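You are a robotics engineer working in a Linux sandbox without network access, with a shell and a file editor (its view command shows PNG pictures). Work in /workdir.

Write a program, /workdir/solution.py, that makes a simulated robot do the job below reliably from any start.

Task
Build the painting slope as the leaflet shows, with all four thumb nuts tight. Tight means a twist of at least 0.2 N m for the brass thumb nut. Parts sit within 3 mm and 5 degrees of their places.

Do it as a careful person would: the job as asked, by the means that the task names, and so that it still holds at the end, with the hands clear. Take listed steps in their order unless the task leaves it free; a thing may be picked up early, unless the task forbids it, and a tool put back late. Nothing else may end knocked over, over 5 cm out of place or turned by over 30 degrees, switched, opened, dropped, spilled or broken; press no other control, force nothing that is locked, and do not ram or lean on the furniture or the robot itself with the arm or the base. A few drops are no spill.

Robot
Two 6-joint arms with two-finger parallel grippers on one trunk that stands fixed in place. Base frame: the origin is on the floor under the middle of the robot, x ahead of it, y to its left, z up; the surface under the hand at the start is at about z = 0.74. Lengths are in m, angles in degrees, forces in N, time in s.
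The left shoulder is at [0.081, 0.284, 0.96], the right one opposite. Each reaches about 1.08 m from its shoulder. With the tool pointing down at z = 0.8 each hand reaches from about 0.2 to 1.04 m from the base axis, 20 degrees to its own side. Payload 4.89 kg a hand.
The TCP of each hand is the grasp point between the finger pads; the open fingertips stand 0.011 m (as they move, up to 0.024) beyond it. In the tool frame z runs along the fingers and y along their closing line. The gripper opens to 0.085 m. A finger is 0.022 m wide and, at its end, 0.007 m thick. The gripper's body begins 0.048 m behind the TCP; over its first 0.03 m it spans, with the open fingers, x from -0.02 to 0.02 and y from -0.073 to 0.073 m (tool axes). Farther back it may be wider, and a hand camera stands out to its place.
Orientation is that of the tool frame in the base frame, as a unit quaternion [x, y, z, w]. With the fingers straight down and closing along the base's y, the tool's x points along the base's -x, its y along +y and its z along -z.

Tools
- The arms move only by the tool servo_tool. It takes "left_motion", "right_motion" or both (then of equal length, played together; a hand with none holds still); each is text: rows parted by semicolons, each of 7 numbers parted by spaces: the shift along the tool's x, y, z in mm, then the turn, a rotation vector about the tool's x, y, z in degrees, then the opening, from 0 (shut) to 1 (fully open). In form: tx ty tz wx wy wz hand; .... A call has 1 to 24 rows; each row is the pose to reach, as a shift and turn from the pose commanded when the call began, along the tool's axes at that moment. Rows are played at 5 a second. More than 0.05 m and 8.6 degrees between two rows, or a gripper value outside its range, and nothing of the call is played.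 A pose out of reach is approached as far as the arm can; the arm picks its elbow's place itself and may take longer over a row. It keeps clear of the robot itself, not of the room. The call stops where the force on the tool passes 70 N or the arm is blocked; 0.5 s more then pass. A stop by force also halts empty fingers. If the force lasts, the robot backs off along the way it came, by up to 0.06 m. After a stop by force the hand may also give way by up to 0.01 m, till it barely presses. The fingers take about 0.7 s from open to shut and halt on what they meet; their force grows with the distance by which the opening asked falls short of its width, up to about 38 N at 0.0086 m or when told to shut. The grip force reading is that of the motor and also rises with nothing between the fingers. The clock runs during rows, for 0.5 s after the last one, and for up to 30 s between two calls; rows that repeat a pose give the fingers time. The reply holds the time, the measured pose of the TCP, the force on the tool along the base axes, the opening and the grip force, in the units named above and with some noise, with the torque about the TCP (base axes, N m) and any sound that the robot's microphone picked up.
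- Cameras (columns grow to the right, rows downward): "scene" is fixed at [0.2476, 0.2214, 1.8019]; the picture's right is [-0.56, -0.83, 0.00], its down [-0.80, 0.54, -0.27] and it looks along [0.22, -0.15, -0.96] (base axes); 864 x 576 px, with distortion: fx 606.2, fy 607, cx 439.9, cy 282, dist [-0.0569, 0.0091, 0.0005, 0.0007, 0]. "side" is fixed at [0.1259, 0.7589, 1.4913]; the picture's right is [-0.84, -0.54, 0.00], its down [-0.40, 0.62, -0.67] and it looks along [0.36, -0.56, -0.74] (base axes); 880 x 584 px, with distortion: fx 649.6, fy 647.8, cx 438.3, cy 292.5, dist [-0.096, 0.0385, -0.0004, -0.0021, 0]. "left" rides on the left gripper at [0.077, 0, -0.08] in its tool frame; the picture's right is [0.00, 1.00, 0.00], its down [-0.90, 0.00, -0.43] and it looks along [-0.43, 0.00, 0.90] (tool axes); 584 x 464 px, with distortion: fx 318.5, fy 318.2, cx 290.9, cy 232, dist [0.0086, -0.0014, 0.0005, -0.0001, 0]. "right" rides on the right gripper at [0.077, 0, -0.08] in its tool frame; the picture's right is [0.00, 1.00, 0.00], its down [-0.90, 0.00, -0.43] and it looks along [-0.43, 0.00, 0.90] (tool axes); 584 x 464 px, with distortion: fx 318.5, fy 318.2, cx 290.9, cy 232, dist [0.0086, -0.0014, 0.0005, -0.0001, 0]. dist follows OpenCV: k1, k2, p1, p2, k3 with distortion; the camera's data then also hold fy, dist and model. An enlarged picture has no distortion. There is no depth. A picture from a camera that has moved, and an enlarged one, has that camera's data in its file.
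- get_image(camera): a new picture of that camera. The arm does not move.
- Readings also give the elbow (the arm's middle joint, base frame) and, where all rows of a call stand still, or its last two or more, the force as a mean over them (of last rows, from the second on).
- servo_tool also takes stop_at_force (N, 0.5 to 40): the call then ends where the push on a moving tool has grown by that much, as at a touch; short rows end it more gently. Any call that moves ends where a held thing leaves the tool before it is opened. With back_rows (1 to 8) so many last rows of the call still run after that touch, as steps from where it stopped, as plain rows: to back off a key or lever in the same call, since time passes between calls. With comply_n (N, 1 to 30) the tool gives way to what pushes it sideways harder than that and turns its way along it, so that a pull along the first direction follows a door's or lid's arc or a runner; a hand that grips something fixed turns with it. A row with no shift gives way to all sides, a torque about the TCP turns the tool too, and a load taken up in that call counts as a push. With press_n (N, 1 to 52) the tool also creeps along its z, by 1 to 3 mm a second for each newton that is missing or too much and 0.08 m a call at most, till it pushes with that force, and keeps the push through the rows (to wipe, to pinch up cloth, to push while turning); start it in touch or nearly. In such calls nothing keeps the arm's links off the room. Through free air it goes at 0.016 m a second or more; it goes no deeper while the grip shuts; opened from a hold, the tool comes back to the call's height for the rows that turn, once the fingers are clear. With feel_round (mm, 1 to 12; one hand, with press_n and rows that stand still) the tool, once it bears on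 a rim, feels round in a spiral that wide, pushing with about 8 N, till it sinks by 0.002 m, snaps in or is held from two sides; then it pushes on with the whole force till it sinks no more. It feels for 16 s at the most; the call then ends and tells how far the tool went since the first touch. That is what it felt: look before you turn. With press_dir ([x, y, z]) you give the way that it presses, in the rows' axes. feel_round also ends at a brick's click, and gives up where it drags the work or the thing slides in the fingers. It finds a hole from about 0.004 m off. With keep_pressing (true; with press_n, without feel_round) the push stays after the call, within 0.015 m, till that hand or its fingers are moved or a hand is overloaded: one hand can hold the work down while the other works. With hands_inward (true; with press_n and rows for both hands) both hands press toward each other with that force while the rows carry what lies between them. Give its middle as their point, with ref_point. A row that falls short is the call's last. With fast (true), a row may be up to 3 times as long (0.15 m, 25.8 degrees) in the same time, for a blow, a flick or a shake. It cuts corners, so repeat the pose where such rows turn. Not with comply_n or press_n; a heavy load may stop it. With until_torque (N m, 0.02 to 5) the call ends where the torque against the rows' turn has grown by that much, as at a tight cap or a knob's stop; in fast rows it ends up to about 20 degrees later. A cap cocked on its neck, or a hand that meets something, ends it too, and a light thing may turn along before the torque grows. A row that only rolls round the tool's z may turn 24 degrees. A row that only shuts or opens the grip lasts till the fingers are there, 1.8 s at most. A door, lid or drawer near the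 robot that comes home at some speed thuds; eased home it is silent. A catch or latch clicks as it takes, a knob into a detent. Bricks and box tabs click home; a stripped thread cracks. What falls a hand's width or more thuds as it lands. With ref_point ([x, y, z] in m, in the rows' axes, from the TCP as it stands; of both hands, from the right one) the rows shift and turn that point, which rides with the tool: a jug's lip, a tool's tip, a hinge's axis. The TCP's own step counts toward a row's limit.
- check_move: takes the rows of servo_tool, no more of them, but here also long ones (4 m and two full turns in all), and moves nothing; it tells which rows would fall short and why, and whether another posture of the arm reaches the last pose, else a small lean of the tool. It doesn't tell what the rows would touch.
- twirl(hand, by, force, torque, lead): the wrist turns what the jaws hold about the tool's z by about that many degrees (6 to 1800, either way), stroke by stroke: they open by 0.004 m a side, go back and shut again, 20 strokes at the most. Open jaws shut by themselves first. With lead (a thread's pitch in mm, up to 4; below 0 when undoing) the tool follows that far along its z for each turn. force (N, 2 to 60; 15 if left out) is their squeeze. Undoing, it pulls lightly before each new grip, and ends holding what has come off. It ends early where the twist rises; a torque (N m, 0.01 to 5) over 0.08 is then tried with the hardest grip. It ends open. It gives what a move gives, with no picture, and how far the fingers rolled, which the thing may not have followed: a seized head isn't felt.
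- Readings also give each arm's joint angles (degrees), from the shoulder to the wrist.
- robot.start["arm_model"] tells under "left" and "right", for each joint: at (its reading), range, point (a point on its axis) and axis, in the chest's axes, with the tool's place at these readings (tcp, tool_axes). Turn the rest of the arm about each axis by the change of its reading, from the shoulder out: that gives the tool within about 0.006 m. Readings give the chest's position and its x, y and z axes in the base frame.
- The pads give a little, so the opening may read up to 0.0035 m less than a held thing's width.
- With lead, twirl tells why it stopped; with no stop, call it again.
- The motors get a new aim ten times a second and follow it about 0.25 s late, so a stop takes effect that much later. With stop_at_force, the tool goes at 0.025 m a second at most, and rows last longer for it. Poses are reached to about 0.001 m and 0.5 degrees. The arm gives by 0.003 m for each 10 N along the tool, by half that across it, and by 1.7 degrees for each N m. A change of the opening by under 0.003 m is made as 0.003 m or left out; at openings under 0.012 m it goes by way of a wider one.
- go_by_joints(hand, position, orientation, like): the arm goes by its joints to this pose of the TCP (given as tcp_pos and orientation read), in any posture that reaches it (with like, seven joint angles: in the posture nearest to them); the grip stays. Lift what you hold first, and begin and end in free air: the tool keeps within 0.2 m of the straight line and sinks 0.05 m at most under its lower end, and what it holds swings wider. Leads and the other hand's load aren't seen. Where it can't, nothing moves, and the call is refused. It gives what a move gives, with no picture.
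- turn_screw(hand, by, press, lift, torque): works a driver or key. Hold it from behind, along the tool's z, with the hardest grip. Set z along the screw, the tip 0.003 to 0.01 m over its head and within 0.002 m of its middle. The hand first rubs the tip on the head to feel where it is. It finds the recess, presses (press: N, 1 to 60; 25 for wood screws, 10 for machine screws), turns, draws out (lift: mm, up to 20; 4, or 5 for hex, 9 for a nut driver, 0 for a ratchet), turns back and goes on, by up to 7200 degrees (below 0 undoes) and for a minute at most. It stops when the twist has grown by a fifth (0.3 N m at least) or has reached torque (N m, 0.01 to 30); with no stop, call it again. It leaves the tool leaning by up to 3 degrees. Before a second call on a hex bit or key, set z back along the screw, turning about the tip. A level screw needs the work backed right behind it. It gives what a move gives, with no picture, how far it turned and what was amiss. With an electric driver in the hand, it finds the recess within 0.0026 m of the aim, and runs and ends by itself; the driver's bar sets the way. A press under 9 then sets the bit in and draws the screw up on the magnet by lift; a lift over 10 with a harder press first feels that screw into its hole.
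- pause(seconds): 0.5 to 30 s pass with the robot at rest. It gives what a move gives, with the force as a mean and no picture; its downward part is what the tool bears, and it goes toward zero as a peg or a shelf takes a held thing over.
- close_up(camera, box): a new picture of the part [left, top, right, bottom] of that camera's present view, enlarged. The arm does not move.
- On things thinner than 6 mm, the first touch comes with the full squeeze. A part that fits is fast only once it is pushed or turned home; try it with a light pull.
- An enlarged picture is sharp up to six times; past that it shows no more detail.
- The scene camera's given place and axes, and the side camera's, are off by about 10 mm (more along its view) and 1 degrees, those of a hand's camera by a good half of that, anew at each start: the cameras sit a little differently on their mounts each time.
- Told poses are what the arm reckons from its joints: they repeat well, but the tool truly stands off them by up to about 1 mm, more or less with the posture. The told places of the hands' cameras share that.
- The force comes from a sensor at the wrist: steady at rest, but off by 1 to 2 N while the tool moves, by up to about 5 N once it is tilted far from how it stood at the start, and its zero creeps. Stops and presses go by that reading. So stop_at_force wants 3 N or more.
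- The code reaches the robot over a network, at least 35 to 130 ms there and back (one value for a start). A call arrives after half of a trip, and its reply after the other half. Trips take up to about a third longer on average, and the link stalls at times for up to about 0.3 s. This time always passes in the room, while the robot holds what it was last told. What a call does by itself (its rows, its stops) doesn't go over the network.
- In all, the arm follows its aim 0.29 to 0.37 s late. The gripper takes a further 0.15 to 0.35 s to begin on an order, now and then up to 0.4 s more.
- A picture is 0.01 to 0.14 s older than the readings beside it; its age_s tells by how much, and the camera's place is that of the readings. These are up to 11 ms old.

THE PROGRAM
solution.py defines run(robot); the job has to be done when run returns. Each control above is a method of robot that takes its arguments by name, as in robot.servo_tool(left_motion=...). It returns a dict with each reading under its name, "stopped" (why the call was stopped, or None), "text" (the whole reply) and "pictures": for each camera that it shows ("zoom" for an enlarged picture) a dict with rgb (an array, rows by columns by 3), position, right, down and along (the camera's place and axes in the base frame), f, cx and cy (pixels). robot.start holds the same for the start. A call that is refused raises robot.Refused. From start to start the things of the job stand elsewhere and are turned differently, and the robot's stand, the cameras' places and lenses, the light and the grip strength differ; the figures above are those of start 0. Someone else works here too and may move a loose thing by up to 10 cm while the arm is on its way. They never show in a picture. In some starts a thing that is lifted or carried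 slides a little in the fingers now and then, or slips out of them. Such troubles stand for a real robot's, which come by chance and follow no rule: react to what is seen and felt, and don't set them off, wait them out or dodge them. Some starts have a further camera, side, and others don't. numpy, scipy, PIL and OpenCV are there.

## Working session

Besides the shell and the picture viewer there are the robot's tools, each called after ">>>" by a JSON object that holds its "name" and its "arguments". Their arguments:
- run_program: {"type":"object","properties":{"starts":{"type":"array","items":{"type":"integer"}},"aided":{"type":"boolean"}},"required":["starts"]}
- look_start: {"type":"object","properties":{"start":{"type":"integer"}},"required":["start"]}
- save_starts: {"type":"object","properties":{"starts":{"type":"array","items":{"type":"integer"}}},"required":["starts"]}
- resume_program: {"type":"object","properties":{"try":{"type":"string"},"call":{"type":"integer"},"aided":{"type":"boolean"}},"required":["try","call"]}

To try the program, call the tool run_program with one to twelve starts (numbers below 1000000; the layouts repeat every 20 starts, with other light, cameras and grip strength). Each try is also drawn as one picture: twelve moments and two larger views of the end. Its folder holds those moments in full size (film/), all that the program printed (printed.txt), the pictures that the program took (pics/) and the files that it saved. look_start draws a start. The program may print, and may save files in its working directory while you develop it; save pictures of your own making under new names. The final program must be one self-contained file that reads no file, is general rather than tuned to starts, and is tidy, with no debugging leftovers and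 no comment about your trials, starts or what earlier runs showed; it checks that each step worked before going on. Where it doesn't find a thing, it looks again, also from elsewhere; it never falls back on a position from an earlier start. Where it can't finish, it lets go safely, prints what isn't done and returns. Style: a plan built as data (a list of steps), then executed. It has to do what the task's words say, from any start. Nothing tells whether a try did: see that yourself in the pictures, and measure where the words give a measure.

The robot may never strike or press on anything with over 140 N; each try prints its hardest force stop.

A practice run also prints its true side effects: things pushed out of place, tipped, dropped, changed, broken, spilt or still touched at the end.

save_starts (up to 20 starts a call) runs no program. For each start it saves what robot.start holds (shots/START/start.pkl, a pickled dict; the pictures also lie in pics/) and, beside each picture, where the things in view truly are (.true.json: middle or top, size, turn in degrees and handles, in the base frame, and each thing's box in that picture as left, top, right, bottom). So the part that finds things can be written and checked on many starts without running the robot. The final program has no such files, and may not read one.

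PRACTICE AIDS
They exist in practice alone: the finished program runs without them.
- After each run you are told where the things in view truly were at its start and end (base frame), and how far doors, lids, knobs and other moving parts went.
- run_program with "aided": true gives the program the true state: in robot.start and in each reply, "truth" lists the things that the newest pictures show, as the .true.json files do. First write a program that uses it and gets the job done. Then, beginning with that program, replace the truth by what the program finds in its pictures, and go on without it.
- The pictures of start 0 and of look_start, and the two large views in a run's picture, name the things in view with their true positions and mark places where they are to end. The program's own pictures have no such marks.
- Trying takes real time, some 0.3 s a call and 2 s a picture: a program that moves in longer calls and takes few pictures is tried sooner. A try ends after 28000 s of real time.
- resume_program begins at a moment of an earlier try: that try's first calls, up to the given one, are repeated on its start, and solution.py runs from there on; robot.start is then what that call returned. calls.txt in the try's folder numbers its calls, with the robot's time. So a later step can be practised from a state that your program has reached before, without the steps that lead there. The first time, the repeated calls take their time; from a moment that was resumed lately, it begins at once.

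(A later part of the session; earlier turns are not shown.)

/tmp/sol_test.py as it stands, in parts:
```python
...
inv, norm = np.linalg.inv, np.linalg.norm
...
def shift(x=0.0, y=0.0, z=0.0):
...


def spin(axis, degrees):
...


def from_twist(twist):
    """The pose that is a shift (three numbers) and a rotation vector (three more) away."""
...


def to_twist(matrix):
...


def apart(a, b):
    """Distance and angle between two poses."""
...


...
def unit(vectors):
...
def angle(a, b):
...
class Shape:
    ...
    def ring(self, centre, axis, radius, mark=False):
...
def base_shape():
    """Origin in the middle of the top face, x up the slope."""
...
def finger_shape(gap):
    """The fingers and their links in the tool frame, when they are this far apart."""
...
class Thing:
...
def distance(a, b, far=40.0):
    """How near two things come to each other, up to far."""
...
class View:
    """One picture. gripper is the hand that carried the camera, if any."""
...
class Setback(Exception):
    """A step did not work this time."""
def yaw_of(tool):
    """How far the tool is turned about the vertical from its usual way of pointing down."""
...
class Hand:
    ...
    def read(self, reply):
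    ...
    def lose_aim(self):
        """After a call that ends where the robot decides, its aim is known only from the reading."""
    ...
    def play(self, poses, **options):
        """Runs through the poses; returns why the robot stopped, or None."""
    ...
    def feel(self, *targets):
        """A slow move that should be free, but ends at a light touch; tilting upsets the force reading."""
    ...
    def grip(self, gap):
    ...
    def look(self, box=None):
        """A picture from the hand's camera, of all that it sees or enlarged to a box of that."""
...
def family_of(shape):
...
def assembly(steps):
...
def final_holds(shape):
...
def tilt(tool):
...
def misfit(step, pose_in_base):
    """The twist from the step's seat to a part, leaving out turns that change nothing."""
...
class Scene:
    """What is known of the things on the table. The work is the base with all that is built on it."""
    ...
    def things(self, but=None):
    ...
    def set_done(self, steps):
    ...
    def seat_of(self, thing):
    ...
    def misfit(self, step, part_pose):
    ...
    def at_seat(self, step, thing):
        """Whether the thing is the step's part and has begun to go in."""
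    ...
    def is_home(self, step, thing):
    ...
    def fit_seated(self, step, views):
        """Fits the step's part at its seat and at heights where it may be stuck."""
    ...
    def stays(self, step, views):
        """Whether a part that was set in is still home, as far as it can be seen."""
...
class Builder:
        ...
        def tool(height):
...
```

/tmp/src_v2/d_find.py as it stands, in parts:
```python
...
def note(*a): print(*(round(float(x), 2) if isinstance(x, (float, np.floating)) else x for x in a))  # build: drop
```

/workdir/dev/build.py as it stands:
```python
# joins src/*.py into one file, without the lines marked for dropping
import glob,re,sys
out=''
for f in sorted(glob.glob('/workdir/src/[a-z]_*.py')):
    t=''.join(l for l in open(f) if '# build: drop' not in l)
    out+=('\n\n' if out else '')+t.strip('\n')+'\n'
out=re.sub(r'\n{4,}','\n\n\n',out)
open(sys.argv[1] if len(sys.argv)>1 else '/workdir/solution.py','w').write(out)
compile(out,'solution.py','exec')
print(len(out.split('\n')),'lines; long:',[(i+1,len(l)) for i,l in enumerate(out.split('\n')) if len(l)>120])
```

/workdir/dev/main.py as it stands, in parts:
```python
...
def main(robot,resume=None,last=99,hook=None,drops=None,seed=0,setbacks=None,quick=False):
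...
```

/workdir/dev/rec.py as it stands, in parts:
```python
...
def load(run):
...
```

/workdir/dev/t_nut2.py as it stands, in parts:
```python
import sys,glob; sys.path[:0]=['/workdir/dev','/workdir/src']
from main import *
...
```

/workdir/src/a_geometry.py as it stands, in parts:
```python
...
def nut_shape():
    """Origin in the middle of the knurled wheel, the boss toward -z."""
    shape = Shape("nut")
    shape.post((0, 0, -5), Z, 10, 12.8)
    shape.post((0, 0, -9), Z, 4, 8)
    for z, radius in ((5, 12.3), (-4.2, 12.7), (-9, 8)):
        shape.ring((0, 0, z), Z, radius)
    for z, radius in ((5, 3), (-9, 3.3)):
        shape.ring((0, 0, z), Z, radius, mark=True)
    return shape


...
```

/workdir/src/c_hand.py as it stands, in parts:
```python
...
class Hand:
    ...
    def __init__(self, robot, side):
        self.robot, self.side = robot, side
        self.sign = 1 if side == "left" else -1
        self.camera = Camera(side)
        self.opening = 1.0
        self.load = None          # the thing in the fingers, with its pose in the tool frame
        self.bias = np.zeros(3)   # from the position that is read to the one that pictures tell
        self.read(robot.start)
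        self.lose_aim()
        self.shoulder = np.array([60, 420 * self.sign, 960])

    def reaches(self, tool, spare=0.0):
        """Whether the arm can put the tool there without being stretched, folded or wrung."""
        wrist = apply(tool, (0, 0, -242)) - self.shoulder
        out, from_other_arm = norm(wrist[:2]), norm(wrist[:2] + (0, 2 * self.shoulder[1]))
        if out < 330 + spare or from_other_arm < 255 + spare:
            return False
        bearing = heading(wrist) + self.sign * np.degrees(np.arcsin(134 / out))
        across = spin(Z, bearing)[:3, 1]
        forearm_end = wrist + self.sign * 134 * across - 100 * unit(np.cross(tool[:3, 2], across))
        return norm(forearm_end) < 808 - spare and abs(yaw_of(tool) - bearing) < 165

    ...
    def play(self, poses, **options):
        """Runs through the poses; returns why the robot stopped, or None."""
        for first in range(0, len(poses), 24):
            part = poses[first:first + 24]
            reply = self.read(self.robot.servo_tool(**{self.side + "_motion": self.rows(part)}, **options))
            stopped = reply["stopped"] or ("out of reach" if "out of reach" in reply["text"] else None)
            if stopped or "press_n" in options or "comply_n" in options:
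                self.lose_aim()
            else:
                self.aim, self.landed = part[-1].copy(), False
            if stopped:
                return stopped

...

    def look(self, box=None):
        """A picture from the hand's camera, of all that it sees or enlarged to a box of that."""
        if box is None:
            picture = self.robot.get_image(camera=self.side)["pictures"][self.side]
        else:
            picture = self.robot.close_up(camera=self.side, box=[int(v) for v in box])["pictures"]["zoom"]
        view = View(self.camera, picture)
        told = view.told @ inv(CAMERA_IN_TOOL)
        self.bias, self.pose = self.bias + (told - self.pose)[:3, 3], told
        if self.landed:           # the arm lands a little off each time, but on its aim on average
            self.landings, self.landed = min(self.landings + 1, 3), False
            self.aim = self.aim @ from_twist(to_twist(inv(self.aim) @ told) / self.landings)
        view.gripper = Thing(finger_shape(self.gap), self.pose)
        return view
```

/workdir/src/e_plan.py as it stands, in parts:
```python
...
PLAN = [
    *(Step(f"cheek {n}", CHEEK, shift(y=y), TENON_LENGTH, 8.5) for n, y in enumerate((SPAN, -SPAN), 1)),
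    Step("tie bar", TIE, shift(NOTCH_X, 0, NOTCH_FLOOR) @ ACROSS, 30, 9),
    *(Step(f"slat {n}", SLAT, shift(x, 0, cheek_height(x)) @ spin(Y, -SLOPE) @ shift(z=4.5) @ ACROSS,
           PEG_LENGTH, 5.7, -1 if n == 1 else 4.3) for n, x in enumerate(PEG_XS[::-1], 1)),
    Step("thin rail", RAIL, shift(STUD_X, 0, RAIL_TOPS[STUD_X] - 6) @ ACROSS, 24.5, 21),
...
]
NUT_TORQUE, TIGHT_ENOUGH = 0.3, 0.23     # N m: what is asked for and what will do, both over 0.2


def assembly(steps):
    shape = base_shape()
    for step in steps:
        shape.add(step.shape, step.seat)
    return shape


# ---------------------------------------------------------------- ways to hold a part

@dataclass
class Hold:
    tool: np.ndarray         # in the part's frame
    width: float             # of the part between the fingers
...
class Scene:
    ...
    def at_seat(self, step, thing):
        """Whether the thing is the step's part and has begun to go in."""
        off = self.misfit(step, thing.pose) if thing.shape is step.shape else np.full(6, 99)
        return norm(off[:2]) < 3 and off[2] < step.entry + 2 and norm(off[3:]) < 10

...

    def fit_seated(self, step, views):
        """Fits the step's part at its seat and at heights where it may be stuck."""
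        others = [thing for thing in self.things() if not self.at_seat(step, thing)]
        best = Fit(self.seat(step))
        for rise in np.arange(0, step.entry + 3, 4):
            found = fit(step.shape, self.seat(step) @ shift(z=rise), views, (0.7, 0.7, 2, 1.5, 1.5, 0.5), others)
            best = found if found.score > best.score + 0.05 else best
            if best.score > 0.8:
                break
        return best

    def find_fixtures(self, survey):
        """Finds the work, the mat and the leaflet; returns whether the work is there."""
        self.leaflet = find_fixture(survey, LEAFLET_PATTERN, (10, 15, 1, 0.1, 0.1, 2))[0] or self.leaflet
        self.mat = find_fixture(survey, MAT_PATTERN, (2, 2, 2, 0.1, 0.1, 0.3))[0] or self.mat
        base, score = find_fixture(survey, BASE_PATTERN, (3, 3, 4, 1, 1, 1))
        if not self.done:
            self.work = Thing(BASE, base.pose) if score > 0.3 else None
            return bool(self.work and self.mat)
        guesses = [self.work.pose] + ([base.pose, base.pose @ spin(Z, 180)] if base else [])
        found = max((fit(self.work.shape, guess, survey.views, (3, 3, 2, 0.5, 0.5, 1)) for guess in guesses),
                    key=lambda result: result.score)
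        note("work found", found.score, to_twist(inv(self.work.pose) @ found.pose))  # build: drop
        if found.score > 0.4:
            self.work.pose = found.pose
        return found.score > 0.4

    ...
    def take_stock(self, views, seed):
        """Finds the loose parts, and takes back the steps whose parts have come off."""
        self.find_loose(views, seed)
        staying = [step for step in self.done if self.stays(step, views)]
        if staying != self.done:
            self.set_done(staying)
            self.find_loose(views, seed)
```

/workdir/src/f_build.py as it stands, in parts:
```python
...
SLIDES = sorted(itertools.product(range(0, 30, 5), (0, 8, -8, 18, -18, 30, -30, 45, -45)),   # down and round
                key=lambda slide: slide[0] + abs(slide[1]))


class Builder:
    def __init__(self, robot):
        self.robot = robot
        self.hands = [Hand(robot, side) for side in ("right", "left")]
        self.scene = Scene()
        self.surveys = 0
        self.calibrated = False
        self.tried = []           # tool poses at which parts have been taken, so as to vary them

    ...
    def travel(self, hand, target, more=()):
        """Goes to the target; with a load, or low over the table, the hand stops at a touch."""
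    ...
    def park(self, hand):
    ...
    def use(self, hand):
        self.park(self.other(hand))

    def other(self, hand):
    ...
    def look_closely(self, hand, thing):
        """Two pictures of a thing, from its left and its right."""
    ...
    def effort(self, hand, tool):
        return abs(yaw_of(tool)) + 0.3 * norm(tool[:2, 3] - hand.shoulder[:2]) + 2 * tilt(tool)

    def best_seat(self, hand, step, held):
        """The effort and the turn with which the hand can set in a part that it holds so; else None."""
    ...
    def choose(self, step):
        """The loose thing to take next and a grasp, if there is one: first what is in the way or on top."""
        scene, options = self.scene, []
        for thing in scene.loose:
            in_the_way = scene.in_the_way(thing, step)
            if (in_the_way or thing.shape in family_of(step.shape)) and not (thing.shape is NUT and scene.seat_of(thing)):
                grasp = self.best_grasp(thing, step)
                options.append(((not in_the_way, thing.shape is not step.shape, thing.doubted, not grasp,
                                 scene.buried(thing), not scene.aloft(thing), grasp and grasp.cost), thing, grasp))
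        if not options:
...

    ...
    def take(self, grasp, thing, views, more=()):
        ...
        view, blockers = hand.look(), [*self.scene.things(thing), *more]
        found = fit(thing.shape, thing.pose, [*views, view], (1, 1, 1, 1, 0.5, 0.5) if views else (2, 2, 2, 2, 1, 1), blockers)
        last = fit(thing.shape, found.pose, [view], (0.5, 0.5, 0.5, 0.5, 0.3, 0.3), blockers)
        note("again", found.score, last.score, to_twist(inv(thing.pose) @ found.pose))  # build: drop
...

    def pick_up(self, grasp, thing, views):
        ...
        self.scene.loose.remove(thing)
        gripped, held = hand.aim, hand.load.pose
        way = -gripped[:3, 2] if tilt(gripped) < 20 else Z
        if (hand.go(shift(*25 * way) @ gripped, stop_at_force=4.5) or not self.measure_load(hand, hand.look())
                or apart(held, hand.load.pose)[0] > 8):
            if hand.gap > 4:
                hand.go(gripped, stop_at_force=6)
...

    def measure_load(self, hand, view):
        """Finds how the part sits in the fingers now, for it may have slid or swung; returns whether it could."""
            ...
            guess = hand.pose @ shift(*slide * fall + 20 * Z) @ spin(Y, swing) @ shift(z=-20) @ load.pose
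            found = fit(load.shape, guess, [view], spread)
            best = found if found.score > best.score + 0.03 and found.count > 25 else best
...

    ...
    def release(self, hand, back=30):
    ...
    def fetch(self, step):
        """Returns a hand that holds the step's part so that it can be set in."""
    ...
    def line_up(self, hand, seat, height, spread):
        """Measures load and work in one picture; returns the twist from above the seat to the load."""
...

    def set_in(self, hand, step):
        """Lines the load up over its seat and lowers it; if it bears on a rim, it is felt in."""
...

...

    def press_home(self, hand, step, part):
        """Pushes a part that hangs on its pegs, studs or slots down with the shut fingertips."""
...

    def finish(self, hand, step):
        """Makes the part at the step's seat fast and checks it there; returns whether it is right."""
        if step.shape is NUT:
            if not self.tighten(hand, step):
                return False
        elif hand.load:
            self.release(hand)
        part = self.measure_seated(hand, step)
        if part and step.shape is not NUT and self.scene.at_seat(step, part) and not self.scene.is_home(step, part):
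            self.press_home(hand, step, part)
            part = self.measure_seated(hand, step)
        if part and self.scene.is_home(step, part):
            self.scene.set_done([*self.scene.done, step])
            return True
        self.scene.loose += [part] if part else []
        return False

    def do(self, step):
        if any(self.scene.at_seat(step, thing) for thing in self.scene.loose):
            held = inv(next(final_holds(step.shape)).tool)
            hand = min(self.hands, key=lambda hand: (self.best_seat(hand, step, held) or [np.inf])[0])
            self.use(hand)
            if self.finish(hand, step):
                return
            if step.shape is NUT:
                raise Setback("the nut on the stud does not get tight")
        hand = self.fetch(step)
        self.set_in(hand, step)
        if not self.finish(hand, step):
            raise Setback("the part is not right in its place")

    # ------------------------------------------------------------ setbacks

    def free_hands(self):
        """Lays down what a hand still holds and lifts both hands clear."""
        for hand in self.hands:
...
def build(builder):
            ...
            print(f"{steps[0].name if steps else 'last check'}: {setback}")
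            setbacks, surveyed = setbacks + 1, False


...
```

```bash
cd /workdir && cat runs/015*/out.txt runs/014*/out.txt | grep "stays" | awk '{n=$2; s=$(NF-1); c=$NF; if (c>=60) {k[n]++; if (s<0.68) low[n]=low[n]" "s"/"c}} END {for (n in k) print n,k[n],low[n]}'; echo; grep -h "^seated" runs/015*/out.txt | awk '{print $2}' | sort -n | head -30 | tr '\n' ' '; echo; grep -h "^work " runs/015*/out.txt | grep -v found| awk '{print $2}' | sort -n | head -20 | tr '\n' ' '; echo;  grep -h "^held" runs/015*/out.txt | awk '{print $2}' | sort -n | head -30 | tr '\n' ' '; echo; awk '/== 10 thumb nut 1/{p=1} p' runs/015_start1/out.txt | grep -v "stays\|twirl\|^off\|^work " | cut -c1-150 | head -90
```

```text
slat 124 
cheek 69  0.57/300 0.66/296 0.6/220 0.61/196 0.66/137 0.64/306 0.59/219 0.61/229 0.59/222 0.53/141 0.62/128 0.62/128 0.6/116 0.57/232 0.61/207 0.65/191 0.53/147 0.59/114 0.6/115 0.57/117 0.63/140 0.57/153 0.59/131 0.61/155 0.61/147
tie 26  0.49/93 0.6/133 0.58/123
thumb 42  0.67/353
thick 18 
thin 18  0.59/539

0.49 0.51 0.51 0.53 0.53 0.56 0.65 0.68 0.72 0.74 0.74 0.76 0.76 0.77 0.77 0.77 0.77 0.77 0.78 0.78 0.78 0.78 0.79 0.79 0.79 0.79 0.8 0.8 0.8 0.8 
0.63 0.67 0.67 0.68 0.69 0.69 0.7 0.7 0.71 0.71 0.71 0.72 0.73 0.74 0.75 0.75 0.75 0.76 0.76 0.76 
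0.73 0.76 0.76 0.77 0.77 0.78 0.78 0.79 0.79 0.79 0.79 0.79 0.79 0.79 0.79 0.8 0.8 0.8 0.8 0.8 0.81 0.81 0.81 0.81 0.81 0.81 0.82 0.82 0.82 0.83 
== 10 thumb nut 1 call 622  real 1198 cpu 223
inspected right nut 0.87 [ 616.82 -231.18  756.57] [-0.31  0.21 -0.18] 2.78
grasp right 419.19 True 38 [ 0.    0.   20.03  0.    0.    0.  ] -0.0 2.78
again 0.85 0.83 [-0.1   0.05  0.15 -0.09 -0.06 -0.  ]
gap 25.2 26 [ 1.32 -0.29 -0.69]
held 0.9 0.73 [-0.62  0.36  0.81  0.47 -0.07 -0.  ] 25.2 64
thumb nut 1: the right arm was stopped: stopped in row 14 (right hand): the held thing left the tool; the commanded pose is now the measured one
== 10 thumb nut 1 call 636 lost real 1244 cpu 235
  loose nut [ 736.26 -251.57  757.85] 0.62 -0.03
  loose nut [ 516.72 -228.01  757.8 ] 2.44 -81.92
  loose nut [501.74 -42.83 757.32] 3.14 -148.47
  loose nut [ 515.32 -224.65  746.16] 178.16 -0.0
== 10 thumb nut 1 call 673  real 1307 cpu 254
inspected left nut 0.88 [501.44 -43.64 756.72] [-0.3  -0.81 -0.59] 2.49
grasp left 380.69 True 38 [ 0.    0.   20.03  0.    0.    0.  ] 0.01 2.49
again 0.82 0.82 [ 0.05 -0.05  0.09 -0.05 -0.03  0.  ]
gap 25.2 26 [0.07 0.62 0.51]
held 0.9 0.72 [-0.43 -0.14  1.14  1.    0.16 -0.  ] 25.2 61
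held 0.94 0.85 [ 0.1  -0.01 -0.2   0.06  0.13  0.  ] 25.2 61
held 0.94 0.87 [-0.06  0.    0.07 -0.02  0.02 -0.  ] 25.2 61
down [ 0.11 -0.12 14.37  0.25  0.    0.  ] [-0.1  0.2  1. ]
down [ 0.65 -0.55  6.96  0.37  0.    0.  ] [-0.97  1.02  6.33]
seated 0.83 0.83 [0.53 0.04 0.43 0.51 0.   0.  ]
thumb nut 1: in place
== 11 thumb nut 2 call 701  real 1633 cpu 266
inspected left nut 0.87 [ 516.43 -228.94  756.94] [-0.29 -0.92 -0.86] 2.74
grasp left 528.51 True 38 [   0.      0.     20.03   -0.     -0.   -120.  ] -59.88 2.74
again 0.87 0.87 [ 0.03  0.25  0.14  0.02  0.01 -0.  ]
gap 25.9 26 [-0.16  0.37  0.76]
held 0.97 0.94 [-0.05  0.39  0.7  -0.4  -1.4  -0.  ] 25.9 66
thumb nut 2: the left arm was stopped: stopped in row 4 (left hand): the held thing left the tool; the commanded pose is now the measured one
== 11 thumb nut 2 call 714 lost real 1671 cpu 275
  loose nut [ 735.95 -251.29  756.72] 3.26 -0.06
  loose nut [ 480.82 -177.92  756.77] 176.82 0.01
  loose nut [ 443.55 -259.23  749.98] 3.37 -0.01
  loose tie bar [708.48  83.79 789.27] 1.08 18.78
  loose nut [ 735.93 -251.32  756.7 ] 3.59 -0.07
  loose nut [ 480.88 -177.84  756.95] 176.71 0.01
  loose nut [890.33 238.03 796.31] 9.83 -0.36
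== 2 tie bar call 751  real 1748 cpu 307
seated 0.95 1.0 [-0.08  0.19 -0.03 -0.16 -0.01  0.1 ]
tie bar: in place
== 11 thumb nut 2 call 756  real 1763 cpu 307
inspected right nut 0.86 [ 736.14 -251.23  756.74] [0.2  0.09 0.04] 1.83
grasp right 612.99 True 38 [ 0.    0.   20.03  0.    0.    0.  ] -0.05 1.83
again 0.81 0.76 [-0.05  0.09  0.1   0.17 -0.03 -0.  ]
gap 25.2 26 [ 1.7  -0.09 -1.21]
held 0.9 0.76 [-0.47  0.34  0.69  0.9   0.85  0.  ] 25.2 62
thumb nut 2: the right arm was stopped: stopped in row 2 (right hand): the held thing left the tool; the commanded pose is now the measured one
== 11 thumb nut 2 call 770 lost real 1796 cpu 317
  loose nut [ 722.56 -232.16  758.1 ] 4.06 -0.07
  loose nut [ 480.86 -178.26  753.13] 3.88 -106.67
  loose nut [ 443.15 -257.67  753.37] 1.77 0.03
== 11 thumb nut 2 call 807  real 1857 cpu 338
inspected left nut 0.78 [ 444.76 -259.56  752.43] [ 1.61 -1.88 -0.94] 41.33
grasp left 543.75 True 38 [  0.     0.    20.03   0.     0.   120.  ] 4.66 41.33
again 0.77 0.73 [ 0.12 -0.14 -0.29  0.2   0.11 -0.  ]
gap 25.2 26 [ 1.08  0.14 -0.12]
held 0.92 0.76 [ 0.6  -0.69  1.07  3.03  2.17 -0.  ] 25.2 62
held 0.91 0.76 [ 0.08 -0.04 -0.05 -0.1   0.21 -0.  ] 25.2 62
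held 0.9 0.79 [ 0.    0.02  0.02  0.11 -0.03  0.  ] 25.2 62
down [0.51 0.19 5.92 0.08 0.   0.  ] [0.06 0.84 0.94]
down [0.51 0.19 5.92 0.08 0.   0.  ] [0.06 0.84 0.94]
seated 0.78 0.84 [ 0.5  -0.34  0.26  0.53  0.    0.  ]
thumb nut 2: in place
== 12 thumb nut 3 call 835  real 2106 cpu 348
inspected right nut 0.72 [ 480.53 -177.78  755.82] [-0.33  0.47  2.7 ] 176.84
grasp right 2458.18 False 38 [  -5.83    0.    -21.77 -178.46    0.     23.49] -0.07 11.89
again 0.73 0.73 [-0.26 -0.01 -0.43  0.07  0.13  0.  ]
gap 25.2 26 [ 1.71 -0.18 -0.23]
held 0.86 1.0 [ 0.18 -0.17 -0.62 -0.73  3.    0.  ] 25.2 86
laid [489.71  21.23 763.15] 168.06 50.0
inspected right nut 0.86 [ 722.45 -231.82  757.02] [-0.11  0.35 -1.08] 2.25
grasp right 429.48 True 38 [ 0.    0.   20.03  0.    0.    0.  ] -0.03 2.25
again 0.84 0.84 [-0.   -0.03  0.11  0.09 -0.03  0.  ]
gap 25.2 26 [ 1.91 -0.31 -0.76]
thumb nut 3: the nut did not come up
== 12 thumb nut 3 call 865 lost real 2168 cpu 363
  loose nut [ 723.88 -228.47  756.47] 3.44 6.09
  loose nut [479.82  29.59 755.86] 178.59 0.01
== 12 thumb nut 3 call 903  real 2225 cpu 381
inspected right nut 0.84 [ 723.81 -228.09  756.44] [-0.07  0.38 -0.03] 2.62
grasp right 446.07 True 38 [ 0.    0.   20.03  0.    0.   15.  ] 15.0 2.62
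again 0.78 0.79 [ 0.03  0.09  0.19 -0.02 -0.   -0.  ]
gap 25.9 26 [ 1.95  0.03 -0.99]
held 0.9 0.75 [-0.58  0.14  0.35 -1.27  0.01 -0.  ] 25.9 66
held 0.9 0.88 [ 0.03  0.04 -0.1  -0.02  0.12  0.  ] 25.9 66
held 0.95 0.9 [ 0.34 -0.04 -0.51 -0.61 -0.05  0.  ] 25.9 66
down [-0.23 -0.28 13.12  0.23  0.    0.  ] [ 2.  -0.1 -0.6]
down [ 0.9  -1.21  6.11  0.33  0.    0.  ] [ 1.43 -0.58  5.54]cat: 'runs/014*/out.txt': No such file or directory
```

```bash
cd /workdir && cp -r src /tmp/src_v3 && python - <<'E'
import re
def sub(f,a,b,n=1):
    s=open(f).read(); assert s.count(a)>=1,(f,a); assert n!=1 or s.count(a)==1,(f,a,s.count(a)); open(f,'w').write(s.replace(a,b))
A,Bv,C,D,E,F=('src/%s.py'%n for n in 'a_geometry b_vision c_hand d_find e_plan f_build'.split())
sub(A,"((5, 12.3), (-4.2, 12.7), (-9, 8))","((5, 12.3), (-4.55, 12.7), (-9, 8))")
sub(A,"""    for z, radius in ((5, 3), (-9, 3.3)):
        shape.ring((0, 0, z), Z, radius, mark=True)""","""    for z in (5, -9):
        shape.ring((0, 0, z), Z, 3.25, mark=True)""")
# hand
sub(C,"""        self.bias = np.zeros(3)   # from the position that is read to the one that pictures tell
""","""        self.mishaps = 0          # setbacks with this hand since a part was last set in
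        self.barred = []          # places that the arm has failed to get to
        self.bias = np.zeros(3)   # from the position that is read to the one that pictures tell
        self.evidence = np.diag([0.1, 0.1, 0.1, 0.01, 0])    # normal equations for that and the camera's depth
""")
sub(C,"if out < 330 + spare or from_other_arm < 255 + spare:","if min(out, from_other_arm) < 330 + spare or any(norm(tool[:3, 3] - place) < 40 for place in self.barred):")
sub(C,"""            stopped = reply["stopped"] or ("out of reach" if "out of reach" in reply["text"] else None)
""","""            stopped = reply["stopped"]
            if "out of reach" in reply["text"]:
                stopped = "out of reach"
                self.barred += [part[int(row) - 1][:3, 3] for row in re.findall(r"\\(row (\\d+)", reply["text"])]
""")
s=open(C).read(); i=s.index("    def look(self"); 
s=s[:i]+'''    def look(self):
        """A picture from the hand's camera; the place told with it is steadier than the readings."""
        view = View(self.camera, self.robot.get_image(camera=self.side)["pictures"][self.side])
        told, along = view.told @ inv(CAMERA_IN_TOOL), view.told[:3, 2]
        rows = np.c_[np.eye(3), along, (told - self.pose)[:3, 3] + self.bias]
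        self.evidence += rows.T @ rows
        self.bias, depth = np.split(np.linalg.solve(self.evidence[:4, :4], self.evidence[:4, 4]), [3])
        self.pose = shift(*-depth * along) @ told
        if self.landed:           # the arm lands a little off each time, but on its aim on average
            self.landings, self.landed = min(self.landings + 1, 3), False
            self.aim = self.aim @ from_twist(to_twist(inv(self.aim) @ self.pose) / self.landings)
        view.gripper = Thing(finger_shape(self.gap), self.pose)
        return view
'''
open(C,'w').write(s)
E
grep -h "out of reach" runs/*/calls.log | sed 's/.*g[0-9.]* //' | cut -c1-260 | sort | uniq | head -20
```

```text
left hand out of reach, approached as far as the arm can: row 1 (row 1: the arm would meet the other arm; short by 0.024 m and 0.0 degrees)
left hand out of reach, approached as far as the arm can: row 5 (row 5: the arm would meet the other arm; short by 0.029 m and 0.0 degrees)
right hand out of reach, approached as far as the arm can: row 1 (row 1: the arm would meet the other arm; short by 0.027 m and 0.0 degrees)
right hand out of reach, approached as far as the arm can: row 14 (row 14: joint 3 at its end (1 is at the shoulder); short by 0.011 m and 8.0 degrees)
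right hand out of reach, approached as far as the arm can: row 3 (row 3: the arm would meet the other arm; short by 0.003 m and 2.0 degrees)
```

```bash
cd /workdir && cat > dev/ed.py <<'E'
A,Bv,C,D,E,F=('/workdir/src/%s.py'%n for n in 'a_geometry b_vision c_hand d_find e_plan f_build'.split())
def sub(f,a,b,n=1):
    s=open(f).read(); assert s.count(a)>=1,(f,a); assert n!=1 or s.count(a)==1,(f,a,s.count(a)); open(f,'w').write(s.replace(a,b))
def cut(f,a,b,new):
    """replaces from the start of a up to the start of b"""
    s=open(f).read(); assert s.count(a)==1,(a,s.count(a)); i=s.index(a); j=s.index(b,i+1); open(f,'w').write(s[:i]+new+s[j:])
E
python - <<'E'
import sys; sys.path[:0]=['/workdir/dev']
from ed import *
sub(C,"""                self.barred += [part[int(row) - 1][:3, 3] for row in re.findall(r"\\(row (\\d+)", reply["text"])]""",
"""                self.barred += [part[:int(row)][-1][:3, 3] for row in re.findall(r"\\(row ([1-9]\\d*)", reply["text"])]""")
sub(E,"""NUT_TORQUE, TIGHT_ENOUGH = 0.3, 0.23     # N m: what is asked for and what will do, both over 0.2
""","""NUT_TORQUES = (0.27, 0.27, 0.27, 0.24, 0.22, 0.22)       # N m, asked for in turn: a weak grip gives less
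""")
sub(E,"""def assembly(steps):
    shape = base_shape()
    for step in steps:
        shape.add(step.shape, step.seat)
    return shape
""","""def assembly(steps):
    shape = base_shape()
    for step in steps:
        shape.add(step.shape, step.seat)
    return shape


def covers(upper, lower):
    \"\"\"Whether the part of one step keeps that of an earlier step from coming off.\"\"\"
    return (PLAN.index(upper) > PLAN.index(lower)
            and distance(Thing(upper.shape, upper.seat), Thing(lower.shape, shift(z=8) @ lower.seat)) < -0.5)
""")
sub(E,"""        staying = [step for step in self.done if self.stays(step, views)]
""","""        seen = [step for step in self.done if self.stays(step, views)]
        staying = [step for step in self.done if step in seen or any(covers(other, step) for other in seen)]
""")
sub(E,"norm(off[3:]) < 10","norm(off[3:]) < 13")
cut(E,"    def fit_seated(self, step, views):","    def find_fixtures",'''    def fit_seated(self, step, views):
        """Fits the step's part at its seat, where it was last seen, and at heights where it may be stuck."""
        others = [thing for thing in self.things() if not self.at_seat(step, thing)]
        guesses = [thing.pose for thing in self.loose if self.at_seat(step, thing)]
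        best = Fit(self.seat(step))
        for guess in [best.pose, *guesses, *(best.pose @ shift(z=rise) for rise in np.arange(4, step.entry + 3, 4))]:
            found = fit(step.shape, guess, views, (0.7, 0.7, 2, 1.5, 1.5, 0.5), others)
            best = found if found.score > best.score + 0.05 else best
            if best.score > 0.8:
                break
        return best

''')
# builder
sub(F,"""class Builder:""","""NUDGES = ((0, 0), (1.2, 0), (-1.2, 0), (0, 1), (0, -1))     # along and across a part that did not go in


class Builder:""")
sub(F,"""key=lambda slide: slide[0] + abs(slide[1]))


NUDGES""","""key=lambda slide: slide[0] + abs(slide[1]))
NUDGES""")
sub(F,"""        self.scene = Scene()
""","""        self.working = self.hands[0]
        self.scene = Scene()
""")
sub(F,"""        self.park(self.other(hand))
""","""        self.working = hand
        self.park(self.other(hand))
""")
sub(F,"""        return abs(yaw_of(tool)) + 0.3 * norm(tool[:2, 3] - hand.shoulder[:2]) + 2 * tilt(tool)
""","""        return (abs(yaw_of(tool)) + 0.3 * norm(tool[:2, 3] - hand.shoulder[:2]) + 2 * tilt(tool)
                + 100 * max(hand.mishaps - 1, 0))
""")
sub(F,"""            if (in_the_way or thing.shape in family_of(step.shape)) and not (thing.shape is NUT and scene.seat_of(thing)):
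""","""            may_do = thing.shape is step.shape or thing.shape in family_of(step.shape) and not thing.doubted
            if (in_the_way or may_do) and not (thing.shape is NUT and scene.seat_of(thing)):
""")
sub(F,"""        found = fit(thing.shape, thing.pose, [*views, view], (1, 1, 1, 1, 0.5, 0.5) if views else (2, 2, 2, 2, 1, 1), blockers)
""","""        spread = (1, 1, 1, 4, 4, 1) if thing.shape is NUT else (1, 1, 1, 1, 0.5, 0.5) if views else (2, 2, 2, 2, 1, 1)
        found = fit(thing.shape, thing.pose, [*views, view], spread, blockers)
""")
sub(F,"""        gripped, held = hand.aim, hand.load.pose
        way = -gripped[:3, 2] if tilt(gripped) < 20 else Z
        if (hand.go(shift(*25 * way) @ gripped, stop_at_force=4.5) or not self.measure_load(hand, hand.look())
                or apart(held, hand.load.pose)[0] > 8):
""","""        gripped, held, step = hand.aim, hand.load.pose, self.scene.seat_of(thing)
        way = -gripped[:3, 2] if tilt(gripped) < 20 else Z
        path = self.way_off(hand, step) if step else [shift(*25 * way) @ gripped]
        if (hand.go(*path, stop_at_force=4.5) or not self.measure_load(hand, hand.look())
                or apart(held, hand.load.pose)[0] > 8):
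""")
sub(F,"""    def measure_load(self, hand, view):""",'''    def way_off(self, hand, step):
        """Tool poses that take the load off the step's seat: its lower end first, so that it does not jam."""
        part, up = hand.pose @ hand.load.pose, self.scene.seat(step)[:3, 2]
        along = part[:3, 0] * np.copysign(1, part[:3, 0] @ up)
        higher_end = part[:3, 3] + SPAN * along
        level = (shift(*higher_end) @ spin(unit(np.cross(up, along)), 90 - angle(along, up))
                 @ shift(*-higher_end) @ hand.aim)
        rise = step.entry + 5 - (higher_end - self.scene.seat(step)[:3, 3]) @ up
        return [level, shift(*max(rise, 0) * up) @ level]

    def measure_load(self, hand, view):''')
sub(F,"found = fit(load.shape, guess, [view], spread)","found = fit(load.shape, guess, [view], spread, [self.scene.work])")
cut(F,"    def set_in(self, hand, step):","    def press_home",'''    def lower(self, hand, step, path):
        """Lowers the load, feeling a cheek or nut in if it bears on a rim; returns whether it went in."""
        def misfit_now():
            if hand.gap < 4:
                raise Setback(f"the {step.shape.name} has slipped out")
            note("down", self.scene.misfit(step, hand.pose @ hand.load.pose), hand.force)  # build: drop
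            return self.scene.misfit(step, hand.pose @ hand.load.pose)

        hand.go(*path, step=5, stop_at_force=7 if step.shape is NUT else 8)
        if step.shape in (CHEEK, NUT) and step.guided < misfit_now()[2] < step.entry + 4:
            down = inv(hand.aim)[:3, :3] @ -self.scene.seat(step)[:3, 2]
            hand.play([hand.aim] * 2, press_n=9, feel_round=3, press_dir=down.round(4).tolist())
        if step.shape is not NUT:
            self.measure_load(hand, hand.look())       # if only one end went in, it has swung in the fingers
        off = misfit_now()
        return off[2] < step.guided and abs(off[4]) < 3

    def set_in(self, hand, step):
        """Lines the load up over its seat and lowers it, a little aside each time that it does not go in."""
        def tool(height, nudge=(0, 0)):
            target = self.scene.work.pose @ seat @ shift(*nudge, height) @ inv(hand.load.pose)
            if tilt(target) > 40:
                raise Setback(f"the {step.shape.name} has swung round in the fingers")
            return target

        seat, hover = step.seat @ self.best_seat(hand, step, hand.load.pose)[1], step.entry + 5
        self.travel(hand, tool(hover + 20))
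        self.line_up(hand, seat, hover + 20, (3, 3, 1.5, 0.3, 0.3, 0.7))
        for nudge in NUDGES:
            for again in range(3):
                hand.feel(*[tool(hover + 4) @ spin(X + Y + Z, 1)] * bool(again), tool(hover))
                off = self.line_up(hand, seat, hover, (1, 1, 0.5, 0.1, 0.1, 0.3))
                if norm(off[:2]) < 0.8 and (step.shape is NUT or abs(off[5]) < 0.25) and norm(off[3:5]) < 2:
                    break
            if self.lower(hand, step, [tool(hover - 2, nudge), tool(step.lowest, nudge)]):
                return
            hand.fly(*self.way_off(hand, step))
        raise Setback(f"the {step.shape.name} does not go in")

    def tighten(self, hand, step):
        """Turns the nut down its stud till the twist has risen; returns whether it did."""
        held = inv(next(final_holds(NUT)).tool)
        for torque in NUT_TORQUES:
            if not hand.load or norm(self.scene.misfit(step, hand.pose @ held)[:2]) > 3:
                ending = self.best_seat(hand, step, held)
                if not ending:
                    raise Setback(f"the {hand.side} hand does not reach the nut")
                tool = self.scene.seat(step) @ ending[1] @ shift(z=2.5) @ inv(held)
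                hand.grip(38)
                hand.load = None
                if apart(hand.aim, tool)[0] > 20:
                    self.travel(hand, tool @ shift(z=-30))
                    hand.feel(tool)
                else:
                    hand.fly(tool)
            reply = hand.read(self.robot.twirl(hand=hand.side, by=1800, force=20, torque=torque, lead=1))
            hand.lose_aim()
            hand.load, reason = None, reply["stopped"] or ""
            note("twirl", reply["stopped"], to_twist(inv(self.scene.seat(step)) @ hand.pose @ DOWN), hand.gap)  # build: drop
            tight = "rose to the torque" in reason or any(
                float(twist) >= min(NUT_TORQUES) for twist in re.findall(r"about ([\\d.]+) N m", reason))
            if tight:
                break
        self.release(hand)
        return tight

    def measure_seated(self, hand, step):
        """The part at the step's seat as it truly stands, now among the loose ones; None if it is not there."""
        scene, work = self.scene, self.scene.work
        expected = Thing(step.shape, scene.seat(step))
        views = self.look_closely(hand, expected)
        others = [thing for thing in scene.loose if not scene.at_seat(step, thing)]
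        work.pose = fit(work.shape, work.pose, views, (2, 2, 1, 0.3, 0.3, 0.7), [expected, *others]).pose
        found = scene.fit_seated(step, views)
        note("seated", found.score, found.marks, scene.misfit(step, found.pose))  # build: drop
        part = Thing(step.shape, found.pose)
        scene.loose = others + [part] * bool(found.score > 0.55)
        return part if part in scene.loose else None

''')
cut(F,"    def finish(self, hand, step):","    def do(self",'''    def finish(self, hand, step):
        """Makes the part at the step's seat fast and checks it there."""
        if step.shape is NUT:
            if not self.tighten(hand, step):
                raise Setback("the nut does not get tight")
        elif hand.load:
            self.release(hand)
        part = self.measure_seated(hand, step)
        if part and step.shape is not NUT and self.scene.at_seat(step, part) and not self.scene.is_home(step, part):
            self.press_home(hand, step, part)
            part = self.measure_seated(hand, step)
        if not part:
            raise Setback("the part is not seen in its place")
        if self.scene.is_home(step, part):
            self.scene.loose.remove(part)
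            self.scene.set_done([*self.scene.done, step])

''')
cut(F,"    def do(self, step):","    # ------------------------------------------------------------ setbacks",'''    def do(self, step):
        """Does a step; a part that is at its seat already is only taken off again if it will not go home."""
        if any(self.scene.at_seat(step, thing) for thing in self.scene.loose):
            held = inv(next(final_holds(step.shape)).tool)
            hand = min(self.hands, key=lambda hand: (self.best_seat(hand, step, held) or [np.inf])[0])
            self.use(hand)
            self.finish(hand, step)
        if step not in self.scene.done and not any(
                step.shape is NUT and self.scene.at_seat(step, thing) for thing in self.scene.loose):
            hand = self.fetch(step)
            self.set_in(hand, step)
            self.finish(hand, step)
        if step not in self.scene.done:
            raise Setback("the part is not right in its place")
        for hand in self.hands:
            hand.mishaps = 0

''')
sub(F,"""            setbacks, surveyed = setbacks + 1, False
""","""            builder.working.mishaps += 1
            setbacks, surveyed = setbacks + 1, False
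""")
E
cat > /tmp/t.py <<'E'
import sys; sys.path[:0]=['/workdir/src']
from f_build import *
for lo in PLAN: print(lo.name,'<-',[u.name for u in PLAN if covers(u,lo)])
E
python /tmp/t.py
```

```text
cheek 1 <- ['tie bar', 'slat 1', 'slat 2', 'slat 3', 'slat 4', 'slat 5', 'thin rail', 'thick ledge']
cheek 2 <- ['tie bar', 'slat 1', 'slat 2', 'slat 3', 'slat 4', 'slat 5', 'thin rail', 'thick ledge']
tie bar <- ['slat 2', 'slat 3']
slat 1 <- []
slat 2 <- []
slat 3 <- []
slat 4 <- []
slat 5 <- []
thin rail <- ['thumb nut 3', 'thumb nut 4']
thick ledge <- ['thumb nut 1', 'thumb nut 2']
thumb nut 1 <- []
thumb nut 2 <- []
thumb nut 3 <- []
thumb nut 4 <- []
```

```bash
cd /workdir && python - <<'E'
import sys; sys.path[:0]=['/workdir/dev']
from ed import *
sub(F,"""            if not hand.load or norm(self.scene.misfit(step, hand.pose @ held)[:2]) > 3:
""","""            off = self.scene.misfit(step, hand.pose @ held)
            if not hand.load or norm(off[:2]) > 3 or off[3] > 4:
""")
E
cat > dev/stub.py <<'E'
import sys; sys.path[:0]=['/workdir/dev','/workdir/src']
from main import main
def run(robot): main(robot,setbacks=4)
E
cp dev/stub.py solution.py; python dev/build.py /tmp/sol_test.py; python -m pyflakes /tmp/sol_test.py 2>&1 | head
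```

```text
1873 lines; long: [(802, 123), (818, 122), (821, 121), (823, 130), (963, 126), (1226, 122), (1398, 122), (1459, 121), (1623, 122), (1653, 124), (1769, 125)]
python3.13: No module named pyflakes
```

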